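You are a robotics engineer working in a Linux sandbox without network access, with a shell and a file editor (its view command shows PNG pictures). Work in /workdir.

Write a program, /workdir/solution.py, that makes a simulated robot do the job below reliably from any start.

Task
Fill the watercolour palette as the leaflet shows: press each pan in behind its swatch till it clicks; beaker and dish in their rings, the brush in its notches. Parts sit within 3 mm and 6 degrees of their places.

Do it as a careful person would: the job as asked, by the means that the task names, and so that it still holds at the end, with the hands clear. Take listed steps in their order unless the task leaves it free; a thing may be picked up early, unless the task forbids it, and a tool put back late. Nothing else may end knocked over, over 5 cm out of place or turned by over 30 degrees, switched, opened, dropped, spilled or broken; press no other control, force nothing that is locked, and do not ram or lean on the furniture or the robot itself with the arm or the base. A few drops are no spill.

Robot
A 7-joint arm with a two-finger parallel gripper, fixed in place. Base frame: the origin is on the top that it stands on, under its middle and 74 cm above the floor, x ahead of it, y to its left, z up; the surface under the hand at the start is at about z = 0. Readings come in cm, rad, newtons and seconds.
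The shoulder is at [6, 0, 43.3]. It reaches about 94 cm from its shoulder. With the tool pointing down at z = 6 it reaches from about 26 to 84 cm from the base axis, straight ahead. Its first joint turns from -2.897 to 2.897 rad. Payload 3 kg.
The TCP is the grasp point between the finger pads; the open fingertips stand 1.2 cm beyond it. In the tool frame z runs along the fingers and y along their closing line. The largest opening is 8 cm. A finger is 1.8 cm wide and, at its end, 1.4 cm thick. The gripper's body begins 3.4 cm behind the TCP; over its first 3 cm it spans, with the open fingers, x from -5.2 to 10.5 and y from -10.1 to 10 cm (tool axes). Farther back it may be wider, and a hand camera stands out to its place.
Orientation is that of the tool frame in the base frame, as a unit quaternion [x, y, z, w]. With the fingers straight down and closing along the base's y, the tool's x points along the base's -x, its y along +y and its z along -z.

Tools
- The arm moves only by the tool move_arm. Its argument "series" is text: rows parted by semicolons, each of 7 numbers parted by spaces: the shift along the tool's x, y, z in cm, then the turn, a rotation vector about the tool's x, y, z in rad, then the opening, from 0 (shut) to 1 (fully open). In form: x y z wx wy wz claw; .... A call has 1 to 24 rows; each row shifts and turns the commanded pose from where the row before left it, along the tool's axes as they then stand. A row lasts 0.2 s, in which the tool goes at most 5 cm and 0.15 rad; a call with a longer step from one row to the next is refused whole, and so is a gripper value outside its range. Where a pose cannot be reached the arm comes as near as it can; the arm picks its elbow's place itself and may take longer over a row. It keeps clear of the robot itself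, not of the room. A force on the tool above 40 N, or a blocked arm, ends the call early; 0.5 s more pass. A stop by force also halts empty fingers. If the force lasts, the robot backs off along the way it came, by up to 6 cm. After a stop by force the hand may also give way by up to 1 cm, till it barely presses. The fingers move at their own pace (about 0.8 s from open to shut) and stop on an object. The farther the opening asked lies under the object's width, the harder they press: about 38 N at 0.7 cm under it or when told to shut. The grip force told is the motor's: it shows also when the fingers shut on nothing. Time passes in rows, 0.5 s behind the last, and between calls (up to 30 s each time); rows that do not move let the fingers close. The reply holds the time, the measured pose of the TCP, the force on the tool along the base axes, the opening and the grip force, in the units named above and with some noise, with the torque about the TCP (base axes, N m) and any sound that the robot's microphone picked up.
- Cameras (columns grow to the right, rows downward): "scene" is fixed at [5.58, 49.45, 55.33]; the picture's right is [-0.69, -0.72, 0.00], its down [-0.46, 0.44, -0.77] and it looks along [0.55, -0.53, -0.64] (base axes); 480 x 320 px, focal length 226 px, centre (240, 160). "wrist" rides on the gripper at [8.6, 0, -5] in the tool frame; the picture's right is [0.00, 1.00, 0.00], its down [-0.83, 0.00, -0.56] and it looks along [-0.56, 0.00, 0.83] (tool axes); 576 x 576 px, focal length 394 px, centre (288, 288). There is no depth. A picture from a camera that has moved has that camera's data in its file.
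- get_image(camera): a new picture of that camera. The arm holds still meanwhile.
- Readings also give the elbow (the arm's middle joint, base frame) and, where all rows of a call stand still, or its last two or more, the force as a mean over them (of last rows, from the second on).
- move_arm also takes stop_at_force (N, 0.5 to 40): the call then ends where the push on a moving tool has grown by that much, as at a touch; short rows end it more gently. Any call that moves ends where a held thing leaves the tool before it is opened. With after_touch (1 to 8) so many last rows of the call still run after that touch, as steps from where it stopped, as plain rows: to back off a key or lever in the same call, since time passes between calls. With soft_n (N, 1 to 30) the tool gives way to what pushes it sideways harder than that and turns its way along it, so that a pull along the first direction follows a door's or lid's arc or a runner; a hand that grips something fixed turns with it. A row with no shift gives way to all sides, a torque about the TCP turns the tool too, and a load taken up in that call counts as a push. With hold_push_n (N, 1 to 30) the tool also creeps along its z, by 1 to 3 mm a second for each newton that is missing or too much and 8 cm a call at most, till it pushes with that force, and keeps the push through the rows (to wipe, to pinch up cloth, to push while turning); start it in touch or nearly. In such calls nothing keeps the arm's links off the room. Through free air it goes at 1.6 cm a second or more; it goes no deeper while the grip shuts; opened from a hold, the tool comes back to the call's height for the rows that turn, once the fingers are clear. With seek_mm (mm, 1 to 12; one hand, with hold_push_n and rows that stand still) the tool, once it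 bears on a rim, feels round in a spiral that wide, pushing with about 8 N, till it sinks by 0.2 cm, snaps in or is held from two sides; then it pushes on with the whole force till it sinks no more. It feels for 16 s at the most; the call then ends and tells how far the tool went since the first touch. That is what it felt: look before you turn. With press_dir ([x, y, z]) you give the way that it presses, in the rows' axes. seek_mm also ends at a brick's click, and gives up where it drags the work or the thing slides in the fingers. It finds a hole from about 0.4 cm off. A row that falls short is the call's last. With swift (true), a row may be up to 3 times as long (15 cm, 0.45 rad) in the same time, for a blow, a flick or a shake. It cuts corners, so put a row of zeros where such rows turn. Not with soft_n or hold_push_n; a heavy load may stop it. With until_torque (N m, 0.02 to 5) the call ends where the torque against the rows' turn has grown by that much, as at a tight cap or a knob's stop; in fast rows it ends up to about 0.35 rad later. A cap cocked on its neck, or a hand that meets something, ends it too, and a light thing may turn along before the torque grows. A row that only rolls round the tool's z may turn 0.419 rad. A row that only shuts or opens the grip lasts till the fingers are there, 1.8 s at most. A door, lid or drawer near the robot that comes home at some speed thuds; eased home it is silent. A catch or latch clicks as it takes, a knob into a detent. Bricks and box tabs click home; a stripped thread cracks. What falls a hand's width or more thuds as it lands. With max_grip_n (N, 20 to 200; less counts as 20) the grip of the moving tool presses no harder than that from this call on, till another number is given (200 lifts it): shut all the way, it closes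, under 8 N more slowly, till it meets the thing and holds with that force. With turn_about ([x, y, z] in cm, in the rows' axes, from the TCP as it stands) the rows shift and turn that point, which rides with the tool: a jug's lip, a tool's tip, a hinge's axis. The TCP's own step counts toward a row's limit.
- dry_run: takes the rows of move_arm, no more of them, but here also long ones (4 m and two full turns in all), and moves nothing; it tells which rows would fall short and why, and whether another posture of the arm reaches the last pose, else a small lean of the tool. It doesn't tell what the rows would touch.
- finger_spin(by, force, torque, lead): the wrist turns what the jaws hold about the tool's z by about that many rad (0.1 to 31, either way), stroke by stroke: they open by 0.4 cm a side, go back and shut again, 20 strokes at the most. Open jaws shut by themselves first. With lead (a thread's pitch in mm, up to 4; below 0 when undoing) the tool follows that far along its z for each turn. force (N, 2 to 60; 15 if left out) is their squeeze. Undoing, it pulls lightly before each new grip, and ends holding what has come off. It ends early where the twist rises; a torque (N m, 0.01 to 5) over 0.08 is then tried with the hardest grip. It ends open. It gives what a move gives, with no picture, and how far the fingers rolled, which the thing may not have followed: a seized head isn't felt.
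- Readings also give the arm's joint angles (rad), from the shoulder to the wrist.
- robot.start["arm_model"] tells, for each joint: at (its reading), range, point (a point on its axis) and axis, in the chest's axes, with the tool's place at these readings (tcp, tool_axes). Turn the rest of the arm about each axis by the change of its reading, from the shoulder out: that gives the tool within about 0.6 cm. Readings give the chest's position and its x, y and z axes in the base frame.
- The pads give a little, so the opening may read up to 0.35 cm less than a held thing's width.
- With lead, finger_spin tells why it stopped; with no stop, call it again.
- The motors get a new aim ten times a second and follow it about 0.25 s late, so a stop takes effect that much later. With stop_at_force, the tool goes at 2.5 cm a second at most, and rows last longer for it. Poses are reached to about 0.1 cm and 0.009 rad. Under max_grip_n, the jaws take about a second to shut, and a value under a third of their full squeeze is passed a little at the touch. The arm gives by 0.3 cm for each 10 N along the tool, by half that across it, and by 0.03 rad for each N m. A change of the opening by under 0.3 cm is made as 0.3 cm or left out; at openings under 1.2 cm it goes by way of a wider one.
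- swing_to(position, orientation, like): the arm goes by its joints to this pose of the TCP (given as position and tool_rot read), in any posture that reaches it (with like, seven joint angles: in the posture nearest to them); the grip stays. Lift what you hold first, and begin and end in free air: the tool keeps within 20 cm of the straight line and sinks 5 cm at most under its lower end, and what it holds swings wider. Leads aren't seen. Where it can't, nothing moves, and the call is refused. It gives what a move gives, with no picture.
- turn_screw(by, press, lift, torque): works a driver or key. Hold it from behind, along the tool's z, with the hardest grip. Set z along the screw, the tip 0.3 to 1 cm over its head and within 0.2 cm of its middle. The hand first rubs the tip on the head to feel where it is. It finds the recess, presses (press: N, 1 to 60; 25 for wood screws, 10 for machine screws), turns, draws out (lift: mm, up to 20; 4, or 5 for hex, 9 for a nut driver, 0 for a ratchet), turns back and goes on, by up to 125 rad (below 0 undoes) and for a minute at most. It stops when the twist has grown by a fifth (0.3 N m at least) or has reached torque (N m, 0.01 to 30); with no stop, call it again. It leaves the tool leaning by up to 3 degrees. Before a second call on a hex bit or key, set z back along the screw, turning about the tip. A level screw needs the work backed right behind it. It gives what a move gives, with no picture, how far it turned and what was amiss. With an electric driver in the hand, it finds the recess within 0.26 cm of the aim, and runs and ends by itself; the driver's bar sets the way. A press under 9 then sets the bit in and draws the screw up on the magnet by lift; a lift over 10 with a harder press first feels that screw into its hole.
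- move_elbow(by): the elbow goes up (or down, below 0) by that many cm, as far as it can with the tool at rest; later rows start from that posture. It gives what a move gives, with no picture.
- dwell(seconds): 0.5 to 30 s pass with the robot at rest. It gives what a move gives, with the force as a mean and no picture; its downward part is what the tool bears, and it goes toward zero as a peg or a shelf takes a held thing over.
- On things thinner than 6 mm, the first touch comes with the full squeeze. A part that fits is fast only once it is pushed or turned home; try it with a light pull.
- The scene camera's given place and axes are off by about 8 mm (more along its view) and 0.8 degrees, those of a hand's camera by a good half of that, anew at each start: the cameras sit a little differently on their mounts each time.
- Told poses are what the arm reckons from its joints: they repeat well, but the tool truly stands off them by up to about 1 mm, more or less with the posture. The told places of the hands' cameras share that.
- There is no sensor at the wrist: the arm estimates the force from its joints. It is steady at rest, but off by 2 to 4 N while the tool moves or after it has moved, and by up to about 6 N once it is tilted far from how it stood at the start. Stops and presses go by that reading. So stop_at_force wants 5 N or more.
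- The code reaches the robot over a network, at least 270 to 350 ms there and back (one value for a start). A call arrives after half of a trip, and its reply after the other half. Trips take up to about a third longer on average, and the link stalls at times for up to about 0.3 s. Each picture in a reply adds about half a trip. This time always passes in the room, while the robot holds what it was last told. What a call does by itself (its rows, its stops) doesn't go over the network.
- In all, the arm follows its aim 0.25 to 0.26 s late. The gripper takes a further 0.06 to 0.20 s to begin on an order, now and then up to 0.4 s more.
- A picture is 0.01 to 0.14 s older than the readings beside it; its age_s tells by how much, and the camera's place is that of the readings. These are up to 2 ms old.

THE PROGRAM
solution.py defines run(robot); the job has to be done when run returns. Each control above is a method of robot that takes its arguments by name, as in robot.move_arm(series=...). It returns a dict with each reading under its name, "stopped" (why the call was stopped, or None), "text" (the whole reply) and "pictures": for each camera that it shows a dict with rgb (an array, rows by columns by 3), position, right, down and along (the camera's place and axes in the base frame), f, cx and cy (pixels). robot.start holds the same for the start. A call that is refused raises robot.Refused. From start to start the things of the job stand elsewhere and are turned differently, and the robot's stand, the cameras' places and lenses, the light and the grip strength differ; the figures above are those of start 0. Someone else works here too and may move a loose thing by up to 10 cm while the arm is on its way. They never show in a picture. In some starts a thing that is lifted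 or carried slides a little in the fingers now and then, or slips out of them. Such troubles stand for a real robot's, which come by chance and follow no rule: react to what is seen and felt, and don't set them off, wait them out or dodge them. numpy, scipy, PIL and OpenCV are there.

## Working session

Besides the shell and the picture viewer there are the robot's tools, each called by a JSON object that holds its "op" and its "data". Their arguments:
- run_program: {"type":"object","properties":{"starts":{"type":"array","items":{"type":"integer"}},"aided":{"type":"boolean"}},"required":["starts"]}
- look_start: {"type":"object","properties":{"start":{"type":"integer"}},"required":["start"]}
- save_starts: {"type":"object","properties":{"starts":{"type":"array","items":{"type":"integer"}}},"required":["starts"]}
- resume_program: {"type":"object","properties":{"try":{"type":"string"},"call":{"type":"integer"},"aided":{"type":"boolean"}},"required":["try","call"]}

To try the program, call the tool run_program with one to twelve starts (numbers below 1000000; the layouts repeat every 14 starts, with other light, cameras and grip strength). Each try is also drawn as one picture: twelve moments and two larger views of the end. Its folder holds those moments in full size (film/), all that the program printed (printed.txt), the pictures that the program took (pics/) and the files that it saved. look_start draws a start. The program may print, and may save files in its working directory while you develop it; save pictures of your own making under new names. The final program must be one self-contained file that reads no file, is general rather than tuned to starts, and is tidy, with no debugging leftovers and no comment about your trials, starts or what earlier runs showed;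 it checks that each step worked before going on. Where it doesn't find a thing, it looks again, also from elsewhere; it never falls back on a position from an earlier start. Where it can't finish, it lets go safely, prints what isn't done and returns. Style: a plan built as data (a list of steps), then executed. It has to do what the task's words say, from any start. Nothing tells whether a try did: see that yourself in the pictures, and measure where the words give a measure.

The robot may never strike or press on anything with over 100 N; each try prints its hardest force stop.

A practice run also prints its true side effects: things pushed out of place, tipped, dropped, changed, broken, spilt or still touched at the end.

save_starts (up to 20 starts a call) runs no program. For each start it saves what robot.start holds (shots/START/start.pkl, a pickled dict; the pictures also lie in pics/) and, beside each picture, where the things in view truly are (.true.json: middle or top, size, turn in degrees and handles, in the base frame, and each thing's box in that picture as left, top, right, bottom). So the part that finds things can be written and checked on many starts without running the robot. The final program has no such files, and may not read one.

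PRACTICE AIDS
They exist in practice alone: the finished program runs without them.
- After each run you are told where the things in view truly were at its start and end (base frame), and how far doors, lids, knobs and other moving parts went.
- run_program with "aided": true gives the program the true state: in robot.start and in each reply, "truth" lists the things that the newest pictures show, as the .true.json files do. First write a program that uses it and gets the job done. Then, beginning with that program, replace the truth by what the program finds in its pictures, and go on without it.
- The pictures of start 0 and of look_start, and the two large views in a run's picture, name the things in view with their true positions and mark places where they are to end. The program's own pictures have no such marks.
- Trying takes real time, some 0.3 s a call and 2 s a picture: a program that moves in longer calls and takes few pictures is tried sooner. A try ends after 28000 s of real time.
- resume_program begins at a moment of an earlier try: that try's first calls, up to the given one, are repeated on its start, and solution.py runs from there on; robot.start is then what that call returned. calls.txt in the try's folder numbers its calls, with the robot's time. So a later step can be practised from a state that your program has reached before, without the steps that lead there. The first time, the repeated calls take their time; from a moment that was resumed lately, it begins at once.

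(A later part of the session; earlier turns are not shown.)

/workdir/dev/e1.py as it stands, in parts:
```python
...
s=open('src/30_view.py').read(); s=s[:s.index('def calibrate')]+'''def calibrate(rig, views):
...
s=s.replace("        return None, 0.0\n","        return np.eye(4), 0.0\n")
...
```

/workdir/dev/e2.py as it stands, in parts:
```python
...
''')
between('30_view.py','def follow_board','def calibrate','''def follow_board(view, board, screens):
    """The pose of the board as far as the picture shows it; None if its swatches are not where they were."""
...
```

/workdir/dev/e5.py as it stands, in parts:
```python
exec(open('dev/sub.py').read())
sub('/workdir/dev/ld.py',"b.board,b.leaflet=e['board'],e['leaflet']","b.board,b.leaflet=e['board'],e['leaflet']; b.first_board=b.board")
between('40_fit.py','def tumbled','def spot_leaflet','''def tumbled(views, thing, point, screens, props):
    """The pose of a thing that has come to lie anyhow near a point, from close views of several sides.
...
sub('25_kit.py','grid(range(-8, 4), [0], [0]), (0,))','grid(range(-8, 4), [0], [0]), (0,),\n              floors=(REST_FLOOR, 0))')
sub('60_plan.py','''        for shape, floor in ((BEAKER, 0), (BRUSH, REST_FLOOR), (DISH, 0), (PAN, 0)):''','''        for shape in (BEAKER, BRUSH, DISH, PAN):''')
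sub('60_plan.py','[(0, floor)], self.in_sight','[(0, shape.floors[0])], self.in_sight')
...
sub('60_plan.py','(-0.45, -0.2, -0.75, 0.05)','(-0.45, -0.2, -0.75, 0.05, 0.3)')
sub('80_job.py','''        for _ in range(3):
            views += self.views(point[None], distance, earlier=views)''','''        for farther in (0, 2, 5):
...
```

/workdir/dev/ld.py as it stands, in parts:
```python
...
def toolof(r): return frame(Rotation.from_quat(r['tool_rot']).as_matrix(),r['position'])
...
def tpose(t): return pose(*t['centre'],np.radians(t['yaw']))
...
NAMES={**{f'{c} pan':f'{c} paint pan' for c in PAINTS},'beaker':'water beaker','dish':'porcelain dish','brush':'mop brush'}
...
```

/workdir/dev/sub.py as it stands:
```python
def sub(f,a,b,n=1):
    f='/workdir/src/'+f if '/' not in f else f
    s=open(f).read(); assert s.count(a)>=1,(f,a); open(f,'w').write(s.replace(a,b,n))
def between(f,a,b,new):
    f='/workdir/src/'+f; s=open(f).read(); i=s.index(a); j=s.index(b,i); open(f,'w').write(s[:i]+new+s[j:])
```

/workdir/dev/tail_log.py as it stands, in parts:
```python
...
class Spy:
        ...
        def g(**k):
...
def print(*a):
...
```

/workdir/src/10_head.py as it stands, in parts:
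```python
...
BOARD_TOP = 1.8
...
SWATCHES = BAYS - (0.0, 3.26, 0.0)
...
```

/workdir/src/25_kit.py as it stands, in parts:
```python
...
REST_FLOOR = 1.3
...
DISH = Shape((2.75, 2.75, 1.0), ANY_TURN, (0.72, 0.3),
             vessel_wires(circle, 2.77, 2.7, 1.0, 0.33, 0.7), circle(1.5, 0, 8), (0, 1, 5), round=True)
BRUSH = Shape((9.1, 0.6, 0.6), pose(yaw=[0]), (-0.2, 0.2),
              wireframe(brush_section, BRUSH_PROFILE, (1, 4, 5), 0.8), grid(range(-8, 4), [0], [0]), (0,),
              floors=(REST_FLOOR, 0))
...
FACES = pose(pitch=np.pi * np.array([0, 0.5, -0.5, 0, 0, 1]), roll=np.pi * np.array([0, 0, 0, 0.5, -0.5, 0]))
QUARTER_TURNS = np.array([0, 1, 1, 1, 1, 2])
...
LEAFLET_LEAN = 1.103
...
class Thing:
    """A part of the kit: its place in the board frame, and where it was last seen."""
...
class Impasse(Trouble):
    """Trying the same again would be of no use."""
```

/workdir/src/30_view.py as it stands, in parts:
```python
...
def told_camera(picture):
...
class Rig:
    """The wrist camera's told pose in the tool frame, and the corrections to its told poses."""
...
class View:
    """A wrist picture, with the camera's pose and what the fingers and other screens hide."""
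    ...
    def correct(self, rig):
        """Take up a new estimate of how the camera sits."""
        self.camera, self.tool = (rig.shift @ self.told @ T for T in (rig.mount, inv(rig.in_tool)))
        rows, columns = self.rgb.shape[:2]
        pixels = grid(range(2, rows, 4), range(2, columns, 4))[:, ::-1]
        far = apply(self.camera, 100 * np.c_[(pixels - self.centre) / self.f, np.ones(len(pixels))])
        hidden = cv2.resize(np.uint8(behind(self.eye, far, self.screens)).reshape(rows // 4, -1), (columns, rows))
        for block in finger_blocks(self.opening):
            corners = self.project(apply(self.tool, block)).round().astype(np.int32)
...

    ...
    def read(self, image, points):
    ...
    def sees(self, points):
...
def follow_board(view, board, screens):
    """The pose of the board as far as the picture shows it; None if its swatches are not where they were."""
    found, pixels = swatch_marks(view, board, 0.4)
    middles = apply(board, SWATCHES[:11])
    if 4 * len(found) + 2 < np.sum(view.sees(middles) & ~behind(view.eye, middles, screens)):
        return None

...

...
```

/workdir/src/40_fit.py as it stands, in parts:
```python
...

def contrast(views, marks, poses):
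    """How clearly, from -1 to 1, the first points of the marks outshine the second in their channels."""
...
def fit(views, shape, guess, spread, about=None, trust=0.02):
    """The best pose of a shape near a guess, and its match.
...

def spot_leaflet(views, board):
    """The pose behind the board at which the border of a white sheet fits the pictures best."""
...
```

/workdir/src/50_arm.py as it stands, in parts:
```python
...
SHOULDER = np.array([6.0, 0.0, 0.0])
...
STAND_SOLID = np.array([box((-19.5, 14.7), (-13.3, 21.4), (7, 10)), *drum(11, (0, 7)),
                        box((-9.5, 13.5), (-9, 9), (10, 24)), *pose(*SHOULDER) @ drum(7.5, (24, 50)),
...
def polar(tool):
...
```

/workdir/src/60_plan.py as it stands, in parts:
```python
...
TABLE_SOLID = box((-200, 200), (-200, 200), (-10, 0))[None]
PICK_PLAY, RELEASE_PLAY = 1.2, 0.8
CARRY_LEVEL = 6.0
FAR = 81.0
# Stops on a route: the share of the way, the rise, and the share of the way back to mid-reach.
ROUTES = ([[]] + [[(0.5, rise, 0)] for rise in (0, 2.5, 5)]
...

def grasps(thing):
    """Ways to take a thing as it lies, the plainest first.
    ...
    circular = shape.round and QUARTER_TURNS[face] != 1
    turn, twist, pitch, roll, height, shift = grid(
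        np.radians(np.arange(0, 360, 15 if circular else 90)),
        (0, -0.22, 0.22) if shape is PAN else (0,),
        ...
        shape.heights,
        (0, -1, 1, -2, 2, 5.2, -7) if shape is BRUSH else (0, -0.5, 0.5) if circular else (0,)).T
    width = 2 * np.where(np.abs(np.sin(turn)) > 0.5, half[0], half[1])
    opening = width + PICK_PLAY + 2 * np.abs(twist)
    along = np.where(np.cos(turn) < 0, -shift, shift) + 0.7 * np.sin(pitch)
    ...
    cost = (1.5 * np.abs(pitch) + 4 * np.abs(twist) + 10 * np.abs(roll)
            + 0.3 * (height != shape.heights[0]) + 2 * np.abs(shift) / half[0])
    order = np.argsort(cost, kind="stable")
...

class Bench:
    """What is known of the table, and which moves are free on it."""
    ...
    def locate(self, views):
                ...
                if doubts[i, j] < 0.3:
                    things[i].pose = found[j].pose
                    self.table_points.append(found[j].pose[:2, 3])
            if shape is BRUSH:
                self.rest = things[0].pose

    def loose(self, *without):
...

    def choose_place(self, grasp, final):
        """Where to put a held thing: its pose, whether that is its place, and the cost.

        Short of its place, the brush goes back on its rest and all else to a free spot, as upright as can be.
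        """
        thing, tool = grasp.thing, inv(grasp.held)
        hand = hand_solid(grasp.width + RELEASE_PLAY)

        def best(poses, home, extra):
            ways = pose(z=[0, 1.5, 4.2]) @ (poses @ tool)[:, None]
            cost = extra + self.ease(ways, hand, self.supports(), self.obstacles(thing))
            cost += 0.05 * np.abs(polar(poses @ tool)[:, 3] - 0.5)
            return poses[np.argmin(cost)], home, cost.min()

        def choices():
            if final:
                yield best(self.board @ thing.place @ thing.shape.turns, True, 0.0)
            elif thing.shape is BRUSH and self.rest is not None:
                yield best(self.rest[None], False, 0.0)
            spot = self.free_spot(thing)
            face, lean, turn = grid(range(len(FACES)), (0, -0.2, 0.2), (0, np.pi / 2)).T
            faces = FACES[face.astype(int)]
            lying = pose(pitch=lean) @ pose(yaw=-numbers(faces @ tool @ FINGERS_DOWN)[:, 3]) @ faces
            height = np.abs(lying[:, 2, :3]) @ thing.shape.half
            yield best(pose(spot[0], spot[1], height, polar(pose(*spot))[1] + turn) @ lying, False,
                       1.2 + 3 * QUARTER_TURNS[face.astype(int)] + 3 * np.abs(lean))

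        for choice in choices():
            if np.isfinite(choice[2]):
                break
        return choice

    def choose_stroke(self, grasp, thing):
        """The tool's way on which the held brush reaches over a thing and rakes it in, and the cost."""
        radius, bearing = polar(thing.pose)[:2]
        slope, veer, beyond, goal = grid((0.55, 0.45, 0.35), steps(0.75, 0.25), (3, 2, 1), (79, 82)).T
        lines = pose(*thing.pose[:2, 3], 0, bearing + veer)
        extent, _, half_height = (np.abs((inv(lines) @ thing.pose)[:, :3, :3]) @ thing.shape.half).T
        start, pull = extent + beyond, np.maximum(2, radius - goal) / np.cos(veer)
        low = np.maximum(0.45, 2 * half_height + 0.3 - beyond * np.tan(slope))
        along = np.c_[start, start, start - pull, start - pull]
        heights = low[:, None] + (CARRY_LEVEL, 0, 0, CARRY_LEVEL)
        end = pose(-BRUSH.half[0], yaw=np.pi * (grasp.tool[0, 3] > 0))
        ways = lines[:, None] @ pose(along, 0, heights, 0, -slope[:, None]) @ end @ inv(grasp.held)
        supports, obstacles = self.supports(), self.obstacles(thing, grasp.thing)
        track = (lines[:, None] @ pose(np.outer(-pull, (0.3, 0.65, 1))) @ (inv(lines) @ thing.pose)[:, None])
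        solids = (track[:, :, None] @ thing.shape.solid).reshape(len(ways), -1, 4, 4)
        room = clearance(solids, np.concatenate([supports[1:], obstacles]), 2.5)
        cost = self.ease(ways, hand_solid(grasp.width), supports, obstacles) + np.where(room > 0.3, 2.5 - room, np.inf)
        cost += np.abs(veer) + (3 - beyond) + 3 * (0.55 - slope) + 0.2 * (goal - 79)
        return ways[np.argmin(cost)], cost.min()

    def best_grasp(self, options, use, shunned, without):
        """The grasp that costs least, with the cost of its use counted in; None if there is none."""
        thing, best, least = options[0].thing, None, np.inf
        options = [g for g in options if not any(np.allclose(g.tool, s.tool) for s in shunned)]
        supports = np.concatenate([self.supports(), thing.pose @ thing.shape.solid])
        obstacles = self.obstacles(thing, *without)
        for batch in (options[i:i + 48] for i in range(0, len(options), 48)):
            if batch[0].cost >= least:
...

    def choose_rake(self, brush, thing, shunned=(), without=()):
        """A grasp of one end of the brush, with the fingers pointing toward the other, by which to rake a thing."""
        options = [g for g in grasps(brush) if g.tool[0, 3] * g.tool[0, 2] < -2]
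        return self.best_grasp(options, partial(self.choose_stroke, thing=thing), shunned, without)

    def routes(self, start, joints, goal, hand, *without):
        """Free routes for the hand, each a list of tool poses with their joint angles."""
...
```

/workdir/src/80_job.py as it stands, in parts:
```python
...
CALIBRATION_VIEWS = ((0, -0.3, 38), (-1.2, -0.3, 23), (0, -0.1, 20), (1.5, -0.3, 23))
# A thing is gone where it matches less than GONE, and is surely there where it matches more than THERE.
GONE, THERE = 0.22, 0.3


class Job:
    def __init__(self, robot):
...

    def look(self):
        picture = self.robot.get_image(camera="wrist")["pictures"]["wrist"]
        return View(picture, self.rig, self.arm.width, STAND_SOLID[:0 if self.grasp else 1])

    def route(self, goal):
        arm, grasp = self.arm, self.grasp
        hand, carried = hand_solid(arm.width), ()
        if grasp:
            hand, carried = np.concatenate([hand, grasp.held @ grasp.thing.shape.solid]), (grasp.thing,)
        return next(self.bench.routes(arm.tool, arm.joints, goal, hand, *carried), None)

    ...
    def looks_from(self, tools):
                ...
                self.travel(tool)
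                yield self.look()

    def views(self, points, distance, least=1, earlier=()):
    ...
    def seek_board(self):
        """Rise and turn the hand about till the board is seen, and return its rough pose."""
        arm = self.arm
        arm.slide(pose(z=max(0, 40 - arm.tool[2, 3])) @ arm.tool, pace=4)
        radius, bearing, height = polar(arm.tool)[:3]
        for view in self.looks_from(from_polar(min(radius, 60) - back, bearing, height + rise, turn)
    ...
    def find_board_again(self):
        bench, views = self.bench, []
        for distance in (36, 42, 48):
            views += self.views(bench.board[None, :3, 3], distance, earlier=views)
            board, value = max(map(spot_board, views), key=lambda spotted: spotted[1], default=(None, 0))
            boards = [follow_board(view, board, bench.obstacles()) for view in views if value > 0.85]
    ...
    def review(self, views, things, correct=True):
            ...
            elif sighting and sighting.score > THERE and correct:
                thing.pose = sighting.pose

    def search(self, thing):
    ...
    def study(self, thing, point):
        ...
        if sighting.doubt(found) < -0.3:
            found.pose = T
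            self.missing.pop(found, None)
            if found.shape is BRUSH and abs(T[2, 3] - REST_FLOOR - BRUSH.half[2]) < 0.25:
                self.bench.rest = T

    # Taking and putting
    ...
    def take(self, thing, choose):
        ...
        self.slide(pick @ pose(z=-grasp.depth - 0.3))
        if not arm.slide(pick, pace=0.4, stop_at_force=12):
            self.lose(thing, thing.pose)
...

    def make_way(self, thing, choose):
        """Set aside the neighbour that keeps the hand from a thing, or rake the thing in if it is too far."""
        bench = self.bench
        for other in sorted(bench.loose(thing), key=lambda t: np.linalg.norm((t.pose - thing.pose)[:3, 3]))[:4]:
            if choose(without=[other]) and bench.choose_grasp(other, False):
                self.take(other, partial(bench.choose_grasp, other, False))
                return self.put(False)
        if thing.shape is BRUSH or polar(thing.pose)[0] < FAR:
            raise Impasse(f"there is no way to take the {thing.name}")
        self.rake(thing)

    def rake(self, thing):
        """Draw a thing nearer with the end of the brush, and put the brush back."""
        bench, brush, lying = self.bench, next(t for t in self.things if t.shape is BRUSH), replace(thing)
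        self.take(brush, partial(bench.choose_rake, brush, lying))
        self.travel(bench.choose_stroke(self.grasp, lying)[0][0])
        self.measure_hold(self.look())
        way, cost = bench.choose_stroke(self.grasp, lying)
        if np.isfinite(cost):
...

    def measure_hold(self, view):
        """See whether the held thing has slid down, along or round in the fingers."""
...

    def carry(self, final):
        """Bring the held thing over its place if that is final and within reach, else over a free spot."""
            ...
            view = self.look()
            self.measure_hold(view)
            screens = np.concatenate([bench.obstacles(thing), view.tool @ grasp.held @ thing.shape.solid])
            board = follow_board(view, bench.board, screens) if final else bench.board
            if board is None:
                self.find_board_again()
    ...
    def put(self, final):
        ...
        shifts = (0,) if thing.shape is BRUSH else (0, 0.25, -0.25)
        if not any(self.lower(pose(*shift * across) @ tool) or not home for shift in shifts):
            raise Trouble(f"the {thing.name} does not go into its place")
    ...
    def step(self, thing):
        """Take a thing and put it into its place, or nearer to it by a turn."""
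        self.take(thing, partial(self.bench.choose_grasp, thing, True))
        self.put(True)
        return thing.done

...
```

```bash
cd /workdir && cat > tmp/e.py <<'EOF'
exec(open('dev/sub.py').read())
# masks
sub('30_view.py','''        self.camera, self.tool = (rig.shift @ self.told @ T for T in (rig.mount, inv(rig.in_tool)))
        rows,''','''        self.camera, self.tool = (rig.shift @ self.told @ T for T in (rig.mount, inv(rig.in_tool)))
        self.mask(self.screens)

    def mask(self, screens):
        """Mark the pixels that neither the fingers nor these boxes hide."""
        rows,''')
sub('30_view.py','behind(self.eye, far, self.screens)','behind(self.eye, far, screens)')
between('80_job.py','    def look(self):','    def route(self','''    def look(self):
        """Take a picture; a held thing is measured in it and then masked."""
        grasp, picture = self.grasp, self.robot.get_image(camera="wrist")["pictures"]["wrist"]
        view = View(picture, self.rig, self.arm.width, STAND_SOLID[:0 if grasp else 1])
        if grasp:
            grasp.held = measure_hold(view, grasp.thing.shape, grasp.held)
            view.mask(view.tool @ grasp.held @ grasp.thing.shape.solid)
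        return view

''')
between('80_job.py','    def measure_hold(self','    def carry(self','')
sub('40_fit.py','def spot_leaflet(','''def measure_hold(view, shape, held):
    """The pose in the tool frame of a held thing, which may have slid down, along or round in the fingers."""
    guess, about = view.tool @ held, pose(*view.tool[:3, 3], numbers(view.tool @ FINGERS_DOWN)[3])
    T, score = fit([view], shape, guess, (0.3, 0.4, 0.6, 0, 0.16, 0), about, 0.15)
    x, _, z, _, pitch, _ = numbers(inv(about) @ T @ inv(guess) @ about)
    slide = pose(x * (abs(x) > 0.2), 0, z * (z < -0.15), 0, pitch * (abs(pitch) > 0.08))
    return inv(view.tool) @ about @ slide @ inv(about) @ guess if score > GONE else held


def spot_leaflet(''')
sub('80_job.py','''# A thing is gone where it matches less than GONE, and is surely there where it matches more than THERE.
GONE, THERE = 0.22, 0.3
''','')
sub('40_fit.py','''def contrast(views''','''# A thing is gone where it matches less than GONE, and is surely there where it matches more than THERE.
GONE, THERE = 0.22, 0.3


def contrast(views''')
sub('80_job.py','        self.measure_hold(self.look())\n','        self.look()\n')
sub('80_job.py','''            self.measure_hold(view)
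            screens = np.concatenate([bench.obstacles(thing), view.tool @ grasp.held @ thing.shape.solid])
            board = follow_board(view, bench.board, screens) if final else bench.board
''','''            board = follow_board(view, bench.board, bench.obstacles(thing)) if final else bench.board
''')
sub('30_view.py','''    middles = apply(board, SWATCHES[:11])
    if 4 * len(found) + 2 < np.sum(view.sees(middles) & ~behind(view.eye, middles, screens)):
''','''    corners = apply(board, (SWATCHES[:11, None] + grid((-1.3, 1.3), (-1, 1), [0])).reshape(-1, 3))
    shown = (view.sees(corners) & ~behind(view.eye, corners, screens)).reshape(11, 4).all(1)
    if 4 * len(found) + 2 < shown.sum():
''')
sub('80_job.py','''        for distance in (36, 42, 48):
            views += self.views(bench.board[None, :3, 3], distance, earlier=views)
''','''        for aim in ((0, 0, 0), (-14, 0, 0), (14, 0, 0), (0, -14, 0)):
            views += self.views(apply(bench.board, [aim]), 40, earlier=views)
''')
# clicks
sub('80_job.py','''        arm = self.arm
        arm.clicks = 0
        for _ in range(3):''','''        arm = self.arm
        for _ in range(3):''')
sub('80_job.py','''        if not any(self.lower(''','''        self.arm.clicks = 0
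        if not any(self.lower(''')
# square
sub('80_job.py','''        """Take a thing and put it into its place, or nearer to it by a turn."""
        self.take(thing, partial(self.bench.choose_grasp, thing, True))
        self.put(True)
''','''        """Take a thing and put it into its place; aside for a new grasp if it is askew in the fingers."""
        self.take(thing, partial(self.bench.choose_grasp, thing, True))
        self.put(self.arm.width < self.grasp.width + 0.05)
''')
# rest
sub('60_plan.py','''                    things[i].pose = found[j].pose
                    self.table_points.append(found[j].pose[:2, 3])
            if shape is BRUSH:
                self.rest = things[0].pose
''','''                    self.note(things[i], found[j].pose)
                    self.table_points.append(found[j].pose[:2, 3])

    def note(self, thing, T):
        """Take up the pose at which a thing is seen; the brush also tells where its rest is."""
        thing.pose = T
        if thing.shape is BRUSH and abs(T[2, 3] - REST_FLOOR - BRUSH.half[2]) < 0.25:
            self.rest = T
''')
sub('80_job.py','''                thing.pose = sighting.pose
''','''                self.bench.note(thing, sighting.pose)
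''')
sub('80_job.py','''            found.pose = T
            self.missing.pop(found, None)
            if found.shape is BRUSH and abs(T[2, 3] - REST_FLOOR - BRUSH.half[2]) < 0.25:
                self.bench.rest = T
''','''            self.bench.note(found, T)
            self.missing.pop(found, None)
''')
EOF
python tmp/e.py; python - <<'EOF'
import pickle
L=pickle.load(open('/workdir/tmp/layouts.pkl','rb')); print(type(L),len(L)); k=list(L)[0] if isinstance(L,dict) else 0; x=L[k]; print(k,type(x)); print(list(x)[:30] if isinstance(x,dict) else x[:1]); print(x.get('leaflet'),x.get('palette board'))
EOF
cat dev/t38.py | head -20; cat dev/moves.py
```

```text
<class 'dict'> 14
0 <class 'dict'>
['water beaker', 'porcelain dish', 'mop brush', 'yellow paint pan', 'orange paint pan', 'red paint pan', 'pink paint pan', 'purple paint pan', 'blue paint pan', 'teal paint pan', 'green paint pan', 'brown paint pan', 'black paint pan', 'grey paint pan', 'white paint pan', 'palette board', 'leaflet', 'spare brush rest']
{'name': 'leaflet', 'centre': [78.4, -5.0, 13.3], 'size': [42.0, 19.3, 26.5], 'yaw': -128.0, 'tilt': 0, 'foot_top_z': [0.0, 26.5]} {'name': 'palette board', 'centre': [53.0, 10.6, 1.8], 'size': [29.0, 20.0, 3.6], 'yaw': -135.0, 'tilt': 0, 'foot_top_z': [0.0, 3.6]}
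exec(open('dev/ld.py').read())
d=pickle.load(open('runs/016_start12/log.pkl','rb')); b=bench_at(d,24); o=b.things[1]; br=b.things[-1]; print(numbers(o.pose))
o.pose[:3,3]=(83.9,40.5,.7); T0=o.pose.copy()
for dr in (0,2,4,5,6):
    be=polar(T0)[1]; o.pose=pose(dr*np.cos(be),dr*np.sin(be))@T0; t=time.time()
    g=b.choose_rake(br,o)
    if g is None: print(polar(o.pose)[0],None,time.time()-t); continue
    w,c=b.choose_stroke(g,o); print('r %.1f'%polar(o.pose)[0],'grasp',numbers(g.tool@FINGERS_DOWN),'cost %.2f'%c,'t %.1f'%(time.time()-t),polar(w[1]),'tip',apply(w[1]@g.held,[(-9.1*np.sign(g.tool[0,3]),0,0)])[0]-o.pose[:3,3]*(1,1,0),b.choose_place(g,False)[1:])
import pickle,sys,numpy as np,glob
for run in sys.argv[1:]:
    d=pickle.load(open(f'{run}/log.pkl','rb')); last={t['name']:(-1,t) for t in d['start'].get('truth') or []}
    for i,e in enumerate(d['log']):
        for t in e['truth'] or []:
            n=t['name']
            if n in last:
                j,o=last[n]; a,b=np.array(o['centre']),np.array(t['centre'])
                held=any(x.get('grasp') and x['grasp'][0].split()[0] in n for x in d['log'][max(j,0):i+1])
                if np.linalg.norm(a-b)>1 and not held and (b[2]<2.4 or 'beaker' in n and b[2]<3 or 'board' in n):
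                    print(run[5:],n,'pics',j,i,'during',e.get('current'),a,b,'d=%.1f'%np.linalg.norm(a-b),'r %.1f->%.1f'%(np.hypot(a[0]-6,a[1]),np.hypot(b[0]-6,b[1])),'base r %.1f'%np.hypot(*b[:2]),'yaw',o['yaw'],t['yaw'],'tilt',t['tilt'])
            last[n]=(i,t)
```

```bash
cd /workdir && python dev/moves.py runs/01[0-69]_* 2>/dev/null | cut -c1-170 | grep -v "d=[1-9][0-9]\." ; cat > dev/mc.py <<'EOF'
exec(open('/workdir/dev/ld.py').read())
LAY=pickle.load(open('/workdir/tmp/layouts.pkl','rb')); START=pickle.load(open('/workdir/runs/019_start25/log.pkl','rb'))['start']
def world(k):
    L=LAY[k]; things=[Thing(*p) for p in PLAN]; b=Bench(Chain(START),things)
    b.board=b.first_board=tpose(L['palette board']); b.leaflet=tpose(L['leaflet'])@pose(0,-9.65,-13.3,roll=LEAFLET_LEAN)
    for t in things: b.note(t,tpose(L[NAMES[t.name]])); b.table_points.append(t.pose[:2,3])
    return b
class FakeArm:
    def __init__(s,chain): s.chain=chain; s.width=s.opening=8; s.stopped=None; s.push=0; s.clicks=0; s.job=None; s.slide(from_polar(45,0,30))
    def slide(s,goal,opening=None,pace=2,**o):
        if o.get('stop_at_force')==7: goal=pose(z=.4)@goal; s.clicks=1
        j,ok=s.chain.solve(goal[None]); s.tool=s.aim=goal; s.joints=j[0]
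        if not ok[0]: s.job.events.append('short')
        return True
    def grip(s,o): s.opening=o; s.width=o or s.job.next_width
    def reaches(s,g): return True
    def swing(s,g,j): s.tool=s.aim=g; s.joints=j; return True
class Fake(Job):
    def __init__(s,b):
        s.bench=b; s.things=b.things; s.arm=FakeArm(b.chain); s.arm.job=s; s.grasp=None; s.missing={}; s.events=[]; s.true={}
        s.rig=Rig(inv(toolof(START))@told_camera(START['pictures']['wrist']))
    def look(s): return None
    def views(s,*a,**k): return []
    def review(s,*a,**k): pass
    def approach(s,t,c): g=Job.approach(s,t,c); s.next_width=g.width-.1; return g
    def lose(s,t,T): s.true[t]=T; Job.lose(s,t,T)
    def search(s,t): s.missing.pop(t); T=s.true[t].copy(); s.bench.note(t,T)
    def check_place(s,t,v): t.done=True
    def rake(s,t): s.events.append('rake'); Job.rake(s,t)
    def put(s,f):
        t=s.grasp.thing; Job.put(s,f)
        if not t.done: s.events.append('aside '+t.name.split()[0])
follow_board=lambda v,b,s:b
_p=print
def print(*a):
    if a and str(a[0]).startswith('Trouble'): J.events.append(a[0][9:])
    else: _p(*a,flush=True)
def placed(b,n):
    for t in b.things[:n]: t.pose=b.board@t.place; t.done=True
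def room(b,t,T): return clearance((T@t.shape.solid)[None],np.concatenate([b.supports()[1:],b.obstacles(t)]),9.)[0]
def attempt(b,t):
    global J
    J=Fake(b); t0=time.time(); ok=J.persist(J.step,t); return ok,J.events,time.time()-t0
EOF
cat > dev/t42.py <<'EOF'
exec(open('/workdir/dev/mc.py').read())
for k,n,p,y in ((0,'white',None,0),): pass
for k in range(14):
    b=world(k); P=np.array([(inv(b.board)@t.pose)[:2,3] for t in b.things]); print(k,P.min(0).round(),P.max(0).round(),numbers(inv(b.board)@b.leaflet)[:2].round(1),'shoulder',apply(inv(b.board),[SHOULDER])[0,:2].round(), 'room %.1f'%min(room(b,t,t.pose) for t in b.things[:14]))
EOF
python dev/t42.py
```

```text
010_start0 white paint pan pics 17 18 during orange pan [61.8 29.7  0.7] [68.2 32.2  0.7] d=6.9 r 63.2->70.0 base r 75.4 yaw -129.0 -120.0 tilt 0
011_start11 porcelain dish pics 70 71 during dish [22.8 -6.7  1. ] [23.1  1.8  1. ] d=8.5 r 18.1->17.2 base r 23.2 yaw 16.0 15.0 tilt 0
012_start1 pink paint pan pics 30 31 during pink pan [53.4 37.3  0.7] [46.  42.6  0.7] d=9.1 r 60.3->58.4 base r 62.7 yaw -147.0 -147.0 tilt 0
012_start6 water beaker pics 23 24 during red pan [69.6 39.7  2.6] [64.1 37.   2.2] d=6.1 r 75.0->68.9 base r 74.0 yaw -128.0 -28.0 tilt 91
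013_start8 orange paint pan pics 18 23 during orange pan [71.7 50.2  0.7] [71.  56.4  0.7] d=6.2 r 82.7->86.1 base r 90.7 yaw -101.0 -102.0 tilt 0
014_start10 brown paint pan pics 81 82 during brown pan [53.8 41.5  0.7] [49.9 37.5  0.7] d=5.6 r 63.3->57.7 base r 62.4 yaw -117.0 48.0 tilt 180
014_start9 pink paint pan pics 25 26 during pink pan [65.9 26.3  0.7] [64.9 32.2  0.7] d=6.0 r 65.4->67.1 base r 72.4 yaw -117.0 -116.0 tilt 0
014_start9 white paint pan pics 33 34 during pink pan [39.1 29.   6. ] [39.6 29.3  1.1] d=4.9 r 44.0->44.6 base r 49.3 yaw -141.0 -139.0 tilt 90
014_start9 white paint pan pics 40 41 during pink pan [39.  28.9  6.5] [39.  28.9  1.1] d=5.4 r 43.9->43.9 base r 48.5 yaw 59.0 -139.0 tilt 90
014_start9 white paint pan pics 47 48 during pink pan [39.1 29.   7. ] [39.1 29.   1.1] d=5.9 r 44.0->44.0 base r 48.7 yaw 69.0 42.0 tilt 90
014_start9 white paint pan pics 54 55 during pink pan [39.2 29.   7. ] [39.1 29.   1.1] d=5.9 r 44.1->44.0 base r 48.7 yaw -40.0 40.0 tilt 90
014_start9 white paint pan pics 61 62 during pink pan [39.2 29.1  6.9] [38.9 28.8  1.1] d=5.8 r 44.1->43.7 base r 48.4 yaw 45.0 41.0 tilt 90
014_start9 white paint pan pics 68 69 during pink pan [39.1 29.1  6.9] [39.2 29.1  1.1] d=5.8 r 44.1->44.1 base r 48.8 yaw 57.0 41.0 tilt 90
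014_start9 white paint pan pics 75 76 during pink pan [39.2 29.1  6.9] [39.2 29.1  1.1] d=5.8 r 44.1->44.1 base r 48.8 yaw 34.0 42.0 tilt 90
014_start9 white paint pan pics 82 83 during pink pan [39.1 29.1  6.9] [39.1 29.   1.1] d=5.8 r 44.1->44.0 base r 48.7 yaw -140.0 40.0 tilt 90
014_start9 white paint pan pics 89 90 during pink pan [39.1 29.   7. ] [39.1 29.   1.1] d=5.9 r 44.0->44.0 base r 48.7 yaw 3.0 -139.0 tilt 90
0 [-30. -22.] [33. 22.] [-5.8 19.4] shoulder [ 41. -26.] room 2.5
1 [-29. -21.] [43. 15.] [-6.1 20.8] shoulder [ 46. -21.] room 1.7
2 [-31. -20.] [36.  9.] [ 8.6 20.5] shoulder [-35. -24.] room 1.8
3 [-31. -20.] [43. 10.] [ 4.4 19.2] shoulder [ 46. -21.] room 1.7
4 [-33. -20.] [42. 10.] [-7.9 17.2] shoulder [-29. -30.] room 2.1
5 [-27. -21.] [29. 15.] [-2.7 21. ] shoulder [51.  4.] room 1.6
6 [-31. -20.] [42. 10.] [-3.5 15.8] shoulder [-39. -30.] room 2.1
7 [-30. -22.] [37. 18.] [-4.7 14.6] shoulder [ 50. -19.] room 2.0
8 [-31. -21.] [34. 16.] [ 2.5 14.9] shoulder [ 51. -16.] room 1.9
9 [-30. -23.] [41.  9.] [ 3.7 17.2] shoulder [ 41. -26.] room 1.6
10 [-33. -21.] [38. 13.] [-7.  17.5] shoulder [ 41. -26.] room 2.3
11 [-29. -21.] [44.  9.] [-4.6 12.6] shoulder [ 51. -26.] room 1.7
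12 [-31. -21.] [30. 20.] [-9.1 15.3] shoulder [ 51. -26.] room 2.1
13 [-32. -21.] [37. 12.] [11.  18.4] shoulder [ 51. -16.] room 2.3
```

```bash
cd /workdir && cat > dev/t42.py <<'EOF'
exec(open('/workdir/dev/mc.py').read())
for k,n,done,p,y in ((0,'white pan',1,(68.2,32.2),-120),(11,'dish',13,(23.1,1.8),15),(1,'pink pan',3,(46,42.6),-147),(8,'orange pan',1,(71,56.4),-102),(9,'pink pan',3,(64.9,32.2),-116),(12,'orange pan',1,(83.9,40.5),-122),(11,'yellow pan',0,(41.7,7.4),-137),(2,'beaker',2,(36,-74.3),119)):
    b=world(k); placed(b,done); t=next(t for t in b.things if t.name==n); T=pose(*p,t.pose[2,3],np.radians(y)); print(k,n,'room %.1f'%room(b,t,T),(inv(b.board)@T)[:2,3].round())
for k in range(14):
    b=world(k); out=[]
    for t in b.things:
        ok,ev,dt=attempt(b,t)
        if ev or not ok: out.append(f'{t.name} {ok} {ev} {dt:.0f}s')
    print(k,out)
EOF
time python dev/t42.py
```

```text
0 white pan room 1.3 [-26.  -5.]
11 dish room 5.4 [ 37. -15.]
1 pink pan room 5.3 [-13. -23.]
8 orange pan room 6.9 [-35. -10.]
9 pink pan room 2.9 [-24.  -7.]
12 orange pan room 5.5 [-33.   1.]
11 yellow pan room 3.2 [20. -6.]
2 beaker room 1.4 [39.  6.]
0 []
1 ["red pan True ['aside red'] 1s", "pink pan True ['aside pink'] 1s", "blue pan True ['aside blue'] 1s"]
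2 ["red pan True ['aside red'] 1s"]
3 ["green pan True ['aside green'] 1s"]
4 ["orange pan True ['aside orange'] 1s", "pink pan True ['aside pink'] 1s", "white pan True ['aside white'] 1s"]
5 []
6 ["red pan True ['aside beaker'] 5s", "blue pan True ['aside blue'] 1s"]
7 ["orange pan False ['there is no free route.', 'there is no free route.', 'there is no free route.', 'there is no free route.', 'there is no free route.', 'there is no free route.', 'there is no free route.', 'there is no free route.', 'there is no free route.', 'there is no free route.'] 3s", "pink pan False ['there is no free route.', 'there is no free route.', 'there is no free route.', 'there is no free route.', 'there is no free route.', 'there is no free route.', 'there is no free route.', 'there is no free route.', 'there is no free route.', 'there is no free route.'] 3s", "blue pan False ['there is no free route.', 'there is no free route.', 'there is no free route.', 'there is no free route.', 'there is no free route.', 'there is no free route.', 'there is no free route.', 'there is no free route.', 'there is no free route.', 'there is no free route.'] 2s", "teal pan False ['there is no free route.', 'there is no free route.', 'there is no free route.', 'there is no free route.', 'there is no free route.', 'there is no free route.', 'there is no free route.', 'there is no free route.', 'there is no free route.', 'there is no free route.'] 1s", "brown pan False ['there is no free route.', 'there is no free route.', 'there is no free route.', 'there is no free route.', 'there is no free route.', 'there is no free route.', 'there is no free route.', 'there is no free route.', 'there is no free route.', 'there is no free route.'] 2s", "white pan False ['there is no free route.', 'there is no free route.',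 'there is no free route.', 'there is no free route.', 'there is no free route.', 'there is no free route.', 'there is no free route.', 'there is no free route.', 'there is no free route.', 'there is no free route.'] 2s", "beaker False ['there is no free route.', 'there is no free route.', 'there is no free route.', 'there is no free route.', 'there is no free route.', 'there is no free route.', 'there is no free route.', 'there is no free route.', 'there is no free route.', 'there is no free route.'] 3s", "brush False ['there is no free route.', 'there is no free route.', 'there is no free route.', 'there is no free route.', 'there is no free route.', 'there is no free route.', 'there is no free route.', 'there is no free route.', 'there is no free route.', 'there is no free route.'] 2s"]
8 ["pink pan True ['aside pink'] 1s", "green pan True ['aside green'] 1s"]
9 ["pink pan True ['aside pink'] 1s", "black pan True ['aside black'] 1s"]
10 ["red pan True ['aside red'] 1s"]
11 ["red pan True ['aside red'] 1s"]
12 []
13 ["red pan True ['aside red'] 1s"]
real	1m19.375s
user	1m17.895s
sys	0m1.004s
```

```bash
cd /workdir && python - <<'EOF'
exec(open('dev/sub.py').read())
sub('/workdir/dev/mc.py',"; s.slide(from_polar(45,0,30))","")
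sub('/workdir/dev/mc.py',"s.events=[]; s.true={}","s.events=[]; s.true={}; s.arm.slide(from_polar(*polar(b.board@pose(0,-4))[:2],14))")
EOF
cat > dev/t43.py <<'EOF'
exec(open('/workdir/dev/mc.py').read())
import sys,collections
seed,N=int(sys.argv[1]),int(sys.argv[2]); only=[int(a) for a in sys.argv[3:]]; C=collections.Counter()
def case(n):
    rng=np.random.default_rng(n); k=n%14; b=world(k); i=rng.integers(15); placed(b,i); t=b.things[i]
    if t.shape is BRUSH: return None
    for _ in range(50):
        a,d=rng.uniform(0,7),rng.uniform(6,10); T=pose(d*np.cos(a),d*np.sin(a))@t.pose@pose(yaw=rng.normal(0,.1))
        if room(b,t,T)>1: break
    t.pose=T; return k,b,t
if __name__=='__main__':
  for n in only or range(seed,seed+N):
    c=case(n)
    if not c: continue
    k,b,t=c; T=t.pose; r0=room(b,t,T); ok,ev,dt=attempt(b,t); C[ok]+=1; C['rake']+='rake' in ev
    if not ok or 'short' in ev or len(ev)>2 or only: print(n,k,t.name,ok,'r %.1f room %.1f'%(polar(T)[0],r0),T[:2,3].round(),ev[:4],'%.0fs'%dt)
  print(dict(C))
EOF
export OMP_NUM_THREADS=1; (timeout 560 python dev/t43.py 0 280 > tmp/o1 2>&1 &  timeout 560 python dev/t43.py 280 280 > tmp/o2 2>&1; wait); cat tmp/o1 tmp/o2 | cut -c1-170
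```

```text
26 12 beaker False r 64.1 room 1.9 [ 69. -13.] ['there is no way to take the beaker.'] 2s
48 6 orange pan False r 20.2 room 5.6 [10. 20.] ['there is no way to take the orange pan.'] 0s
79 9 orange pan False r 85.4 room 6.2 [84. 36.] ['rake', 'there is no way to take the brush.'] 10s
80 10 dish True r 48.1 room 1.5 [ 52. -15.] ['short'] 1s
172 4 blue pan False r 16.7 room 3.8 [ 8. 17.] ['there is no way to take the blue pan.'] 0s
264 12 orange pan True r 88.4 room 1.3 [86. 37.] ['rake', 'aside brush', 'aside orange'] 4s
{True: 253, 'rake': 6, False: 4}
285 5 white pan False r 86.4 room 9.0 [48. 75.] ['rake', 'there is no way to take the brush.'] 3s
342 6 white pan False r 11.5 room 2.0 [11. 11.] ['there is no way to take the white pan.'] 0s
356 6 yellow pan False r 85.6 room 1.1 [83. 38.] ['rake', 'there is no way to take the brush.'] 11s
395 3 teal pan False r 68.3 room 1.5 [69. 27.] ['aside brush', 'aside brush', 'aside brush', 'aside brush'] 3s
467 5 red pan False r 14.8 room 2.6 [15. 12.] ['there is no way to take the red pan.'] 0s
480 4 white pan False r 17.1 room 4.0 [ 4. 17.] ['there is no way to take the white pan.'] 0s
522 4 teal pan False r 19.7 room 1.4 [ 8. 20.] ['there is no way to take the teal pan.'] 0s
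552 6 yellow pan False r 86.0 room 2.3 [84. 37.] ['rake', 'there is no way to take the brush.'] 10s
{True: 254, 'rake': 7, False: 8}
```

```bash
cd /workdir && cat > tmp/e.py <<'EOF'
exec(open('dev/sub.py').read())
between('60_plan.py','    def choose_place(self','    def choose_stroke(','''    def choose_place(self, grasp, final):
        """Where to put a held thing: its pose, whether that is its place, and the cost.

        Short of its place, it goes to a free spot, as upright as can be; the brush may also go back on its rest.
        """
        thing, tool = grasp.thing, inv(grasp.held)
        hand, supports, obstacles = hand_solid(grasp.width + RELEASE_PLAY), self.supports(), self.obstacles(thing)

        def best(poses, home, extra):
            ways = pose(z=[0, 1.5, 4.2]) @ (poses @ tool)[:, None]
            cost = extra + self.ease(ways, hand, supports, obstacles) + 0.05 * np.abs(polar(poses @ tool)[:, 3] - 0.5)
            return poses[np.argmin(cost)], home, cost.min()

        def choices():
            if final:
                yield best(self.board @ thing.place @ thing.shape.turns, True, 0.0)
            x, y, _ = self.free_spot(thing)
            face, lean, turn = grid(thing.shape.faces[:1] if thing.shape is BRUSH else range(len(FACES)),
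                                    (0, -0.2, 0.2), np.pi * np.array([0, 0.5, -0.25, 0.25])).T
            faces = FACES[face.astype(int)]
            lying = pose(pitch=lean) @ pose(yaw=-numbers(faces @ tool @ FINGERS_DOWN)[:, 3]) @ faces
            poses = pose(x, y, np.abs(lying[:, 2, :3]) @ thing.shape.half, polar(pose(x, y))[1] + turn) @ lying
            room = clearance(poses[:, None] @ thing.shape.solid, np.concatenate([supports[1:], obstacles]))
            yield best(poses, False, 3 * QUARTER_TURNS[face.astype(int)] + 3 * np.abs(lean)
                       + np.where(room > 1, 1.8 - 0.2 * room, np.inf))
            if thing.shape is BRUSH and self.rest is not None:
                yield best(self.rest[None], False, 2.0)

        for choice in choices():
            if np.isfinite(choice[2]):
                break
        return choice

''')
sub('60_plan.py','''    turn, twist, pitch, roll, height, shift = grid(
''','''    turn, twist, pitch, roll, height, shift, play = grid(
''')
sub('60_plan.py','''if circular else (0,)).T
''','''if circular else (0,),
        PICK_PLAYS).T
''')
sub('60_plan.py','opening = width + PICK_PLAY +','opening = width + play +')
sub('60_plan.py','PICK_PLAY, RELEASE_PLAY = 1.2, 0.8','PICK_PLAYS, RELEASE_PLAY = (1.2, 0.6), 0.8')
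sub('60_plan.py','+ 2 * np.abs(shift) / half[0])','+ 2 * np.abs(shift) / half[0] + 3 * (PICK_PLAYS[0] - play))')
between('80_job.py','    def make_way(self','    def rake(self','''    def make_way(self, thing, choose):
        """Make a thing ready to be taken: by a closer look, by setting it or a neighbour aside, or by raking it in."""
        bench = self.bench
        neighbours = sorted(bench.loose(thing), key=lambda t: np.linalg.norm((t.pose - thing.pose)[:3, 3]))[:4]
        self.review(self.views_around(thing.pose[:3, 3], 26), [thing, *neighbours])
        if self.missing or choose():
            return
        for other in [thing] + neighbours:
            if bench.choose_grasp(other, False) and (other is thing or choose(without=[other])):
                self.take(other, partial(bench.choose_grasp, other, False))
                return self.put(False)
        if thing.shape is BRUSH or polar(thing.pose)[0] < FAR:
            raise Impasse(f"there is no way to take the {thing.name}")
        self.rake(thing)

''')
sub('/workdir/dev/mc.py',"    def review(s","    def views_around(s,*a): return []\n    def review(s")
EOF
python tmp/e.py; export OMP_NUM_THREADS=1; python dev/t43.py 0 0 26 48 79 80 172 264 285 342 356 395 467 480 522 552 | cut -c1-170
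```

```text
26 12 beaker False r 64.1 room 1.9 [ 69. -13.] ['there is no way to take the beaker.'] 10s
48 6 orange pan False r 20.2 room 5.6 [10. 20.] ['there is no way to take the orange pan.'] 2s
79 9 orange pan False r 85.4 room 6.2 [84. 36.] ['rake', 'aside brush', 'aside brush', 'aside brush'] 96s
80 10 dish True r 48.1 room 1.5 [ 52. -15.] ['short'] 1s
172 4 blue pan False r 16.7 room 3.8 [ 8. 17.] ['there is no way to take the blue pan.'] 3s
264 12 orange pan True r 88.4 room 1.3 [86. 37.] ['rake', 'aside brush', 'aside orange'] 12s
285 5 white pan True r 86.4 room 9.0 [48. 75.] ['rake', 'aside brush', 'aside brush'] 16s
342 6 white pan False r 11.5 room 2.0 [11. 11.] ['there is no way to take the white pan.'] 7s
356 6 yellow pan False r 85.6 room 1.1 [83. 38.] ['rake', 'aside brush', 'aside brush', 'aside brush'] 90s
395 3 teal pan True r 68.3 room 1.5 [69. 27.] [] 0s
467 5 red pan False r 14.8 room 2.6 [15. 12.] ['there is no way to take the red pan.'] 8s
480 4 white pan False r 17.1 room 4.0 [ 4. 17.] ['there is no way to take the white pan.'] 8s
522 4 teal pan False r 19.7 room 1.4 [ 8. 20.] ['there is no way to take the teal pan.'] 2s
552 6 yellow pan False r 86.0 room 2.3 [84. 37.] ['rake', 'aside brush', 'aside brush', 'aside brush'] 86s
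{False: 10, 'rake': 5, True: 4}
```

```bash
cd /workdir && cat > tmp/e.py <<'EOF'
exec(open('dev/sub.py').read())
between('60_plan.py','    def choose_stroke(self','    def best_grasp(','''    def choose_stroke(self, grasp, thing):
        """The tool's way on which the held brush reaches over a thing and rakes it into reach, and the cost."""
        heading, pull = grid(np.radians(np.arange(0, 360, 15)), (3, 5, 7, 10)).T
        lines = pose(*thing.pose[:2, 3], 0, heading)
        track = lines[:, None] @ pose(np.outer(-pull, (0.3, 0.65, 1))) @ (inv(lines) @ thing.pose)[:, None]
        supports, obstacles = self.supports(), self.obstacles(thing, grasp.thing)
        room = clearance((track[:, :, None] @ thing.shape.solid).reshape(len(track), -1, 4, 4),
                         np.concatenate([supports[1:], obstacles]), 2.5)
        left = np.maximum(0, awkwardness(track[:, -1]))
        useful = np.flatnonzero((room > 0.3) & (left < min(4, awkwardness(thing.pose) - 2)))
        if not len(useful):
            return None, np.inf
        i, slope, beyond = grid(useful, (0.55, 0.45, 0.35, 0.25), (3, 2, 1)).T
        i = i.astype(int)
        extent, _, half_height = (np.abs((inv(lines[i]) @ thing.pose)[:, :3, :3]) @ thing.shape.half).T
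        start, above = extent + beyond, 2 * half_height + 1.2
        low, high = np.maximum(0.45, above - 0.9 - beyond * np.tan(slope)), above + 4
        back, end = start - pull[i] - 4, start - pull[i]
        along, heights = np.c_[back, back, start, start, end, end, back], np.c_[high, above, above, low, low, above, above]
        tip = pose(-BRUSH.half[0], yaw=np.pi * (grasp.tool[0, 3] > 0))
        ways = lines[i, None] @ pose(along, 0, heights, 0, -slope[:, None]) @ tip @ inv(grasp.held)
        hand = np.concatenate([hand_solid(grasp.width), grasp.held @ BRUSH.solid @ np.diag([1, 1, 0.3, 1])])
        cost = self.ease(ways, hand, supports, obstacles)
        cost += (2.5 - room + 0.3 * left + 0.1 * pull)[i] + (3 - beyond) + 3 * (0.55 - slope)
        return ways[np.argmin(cost)], cost.min()

''')
sub('60_plan.py','''def grasps(thing):''','''def awkwardness(T):
    """How far a pose lies beyond easy reach, or how far too near to the robot's stand."""
    x, y = T[..., 0, 3], T[..., 1, 3]
    (middle_x, middle_y, _), (half_x, half_y, _) = STAND_SOLID[0, :3, 3], np.diag(STAND_SOLID[0])[:3]
    return np.maximum(polar(T)[..., 0] - 79, 5 + np.minimum(half_x - abs(x - middle_x), half_y - abs(y - middle_y)))


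def grasps(thing):''')
sub('60_plan.py','FAR = 81.0\n','')
between('60_plan.py','    def choose_rake(self','    def routes(','''    def choose_rake(self, brush, thing, shunned=(), without=()):
        """A grasp of the brush by which to rake a thing."""
        return self.best_grasp(end_grasps(brush), partial(self.choose_stroke, thing=thing), shunned, without)

''')
sub('60_plan.py','''class Bench:''','''def end_grasps(brush):
    """The grasps of one end of the brush in which the fingers point toward the other."""
    return [grasp for grasp in grasps(brush) if grasp.tool[0, 3] * grasp.tool[0, 2] < -2]


class Bench:''')
between('80_job.py','        for other in [thing] + neighbours:','    def carry(self','''        for other in [thing] + neighbours:
            aside = np.linalg.norm((other.pose[:3, 3] - bench.free_spot(other))[:2]) < 3
            if not aside and bench.choose_grasp(other, False) and (other is thing or choose(without=[other])):
                self.take(other, partial(bench.choose_grasp, other, False))
                return self.put(False)
        self.rake(thing)

    def rake(self, thing):
        """Draw a thing into reach with the end of the brush, and put the brush down."""
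        bench, brush, lying = self.bench, next(t for t in self.things if t.shape is BRUSH), replace(thing)
        if thing is brush or brush.pose is None or not any(np.isfinite(bench.choose_stroke(grasp, thing)[1])
                                                           for grasp in end_grasps(brush)[:4]):
            raise Impasse(f"there is no way to take the {thing.name}")
        self.take(brush, partial(bench.choose_rake, brush, thing))
        self.look()
        way, cost = bench.choose_stroke(self.grasp, thing)
        if np.isfinite(cost):
            self.travel(way[0])
            self.lose(thing, pose(*(way[4] - way[3])[:3, 3]) @ thing.pose)
            for tool in way[1:]:
                self.arm.slide(tool, pace=0.5, stop_at_force=10)
                self.check_hold()
            self.slide(way[0])
        self.put(False)

''')
sub('80_job.py',"bench, brush, lying = self.bench, next(t for t in self.things if t.shape is BRUSH), replace(thing)","bench, brush = self.bench, next(t for t in self.things if t.shape is BRUSH)")
EOF
python tmp/e.py; export OMP_NUM_THREADS=1; python dev/t43.py 0 0 26 48 79 80 172 264 285 342 356 395 467 480 522 552 | cut -c1-170
```

```text
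26 12 beaker False r 64.1 room 1.9 [ 69. -13.] ['rake', 'there is no way to take the beaker.'] 11s
48 6 orange pan True r 20.2 room 5.6 [10. 20.] ['rake', 'aside brush', 'aside orange'] 8s
79 9 orange pan True r 85.4 room 6.2 [84. 36.] ['rake', 'aside brush'] 13s
80 10 dish True r 48.1 room 1.5 [ 52. -15.] ['short'] 1s
172 4 blue pan True r 16.7 room 3.8 [ 8. 17.] ['rake', 'aside brush'] 5s
264 12 orange pan True r 88.4 room 1.3 [86. 37.] ['rake', 'aside brush'] 10s
285 5 white pan True r 86.4 room 9.0 [48. 75.] ['rake', 'aside brush', 'aside brush'] 17s
342 6 white pan True r 11.5 room 2.0 [11. 11.] ['rake', 'aside brush'] 12s
356 6 yellow pan True r 85.6 room 1.1 [83. 38.] ['rake', 'aside brush'] 11s
395 3 teal pan True r 68.3 room 1.5 [69. 27.] [] 0s
467 5 red pan True r 14.8 room 2.6 [15. 12.] ['rake', 'aside brush', 'aside brush', 'aside red'] 13s
480 4 white pan True r 17.1 room 4.0 [ 4. 17.] ['rake', 'aside brush', 'aside white'] 9s
522 4 teal pan True r 19.7 room 1.4 [ 8. 20.] ['rake', 'aside brush'] 4s
552 6 yellow pan True r 86.0 room 2.3 [84. 37.] ['rake', 'aside brush'] 13s
{False: 1, 'rake': 12, True: 13}
```

```bash
cd /workdir; cat > dev/t44.py <<'EOF'
exec(open('/workdir/dev/mc.py').read())
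import sys,collections
seed,N=int(sys.argv[1]),int(sys.argv[2]); only=[int(a) for a in sys.argv[3:]]; C=collections.defaultdict(list)
def case(n):
    rng=np.random.default_rng(n); k=n%14; b=world(k); i=rng.choice(15,p=np.r_[np.ones(12),3,2,2]/19); placed(b,i); t=b.things[i]
    face=rng.choice(t.shape.faces if t.shape is not DISH else (0,5)); h=np.abs(FACES[face,2,:3])@t.shape.half
    for _ in range(200):
        p=t.pose[:2,3]+rng.uniform(-.2,1).clip(0)*((b.board@t.place)[:2,3]-t.pose[:2,3])+rng.normal(0,2,2)
        for z in (0,BOARD_TOP+.01):
            T=pose(*p,z+h,rng.uniform(0,7))@FACES[face]; q=(inv(b.board)@T)[:2,3]
            if z and (abs(q[0])>14 or abs(q[1])>9.5): continue
            if room(b,t,T)>0: t.pose=T; return k,b,t,face,z>0
for n in only or range(seed,seed+N):
    c=case(n)
    if not c: continue
    k,b,t,face,on=c; T=t.pose; r0=room(b,t,T); ok,ev,dt=attempt(b,t); C[t.name.split()[-1],int(face),on].append(len(ev) if ok else -1)
    if not ok or 'short' in ev or len(ev)>3 or only: print(n,k,t.name,'face',face,'board' if on else '',ok,'r %.1f room %.1f'%(polar(T)[0],r0),(inv(b.board)@T)[:2,3].round(),ev[:3],len(ev),'%.0fs'%dt)
for k in sorted(C): print(k,dict(collections.Counter(C[k])))
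EOF
export OMP_NUM_THREADS=1; (timeout 570 python dev/t44.py 0 110 > tmp/o1 2>&1 &  timeout 570 python dev/t44.py 110 110 > tmp/o2 2>&1; wait); cat tmp/o1 tmp/o2 | cut -c1-170
```

```text
Traceback (most recent call last):
  File "/workdir/dev/t44.py", line 14, in <module>
    c=case(n)
  File "/workdir/dev/t44.py", line 8, in case
    p=t.pose[:2,3]+rng.uniform(-.2,1).clip(0)*((b.board@t.place)[:2,3]-t.pose[:2,3])+rng.normal(0,2,2)
                   ^^^^^^^^^^^^^^^^^^^^^^^
AttributeError: 'float' object has no attribute 'clip'
Traceback (most recent call last):
  File "/workdir/dev/t44.py", line 14, in <module>
    c=case(n)
  File "/workdir/dev/t44.py", line 8, in case
    p=t.pose[:2,3]+rng.uniform(-.2,1).clip(0)*((b.board@t.place)[:2,3]-t.pose[:2,3])+rng.normal(0,2,2)
                   ^^^^^^^^^^^^^^^^^^^^^^^
AttributeError: 'float' object has no attribute 'clip'
```

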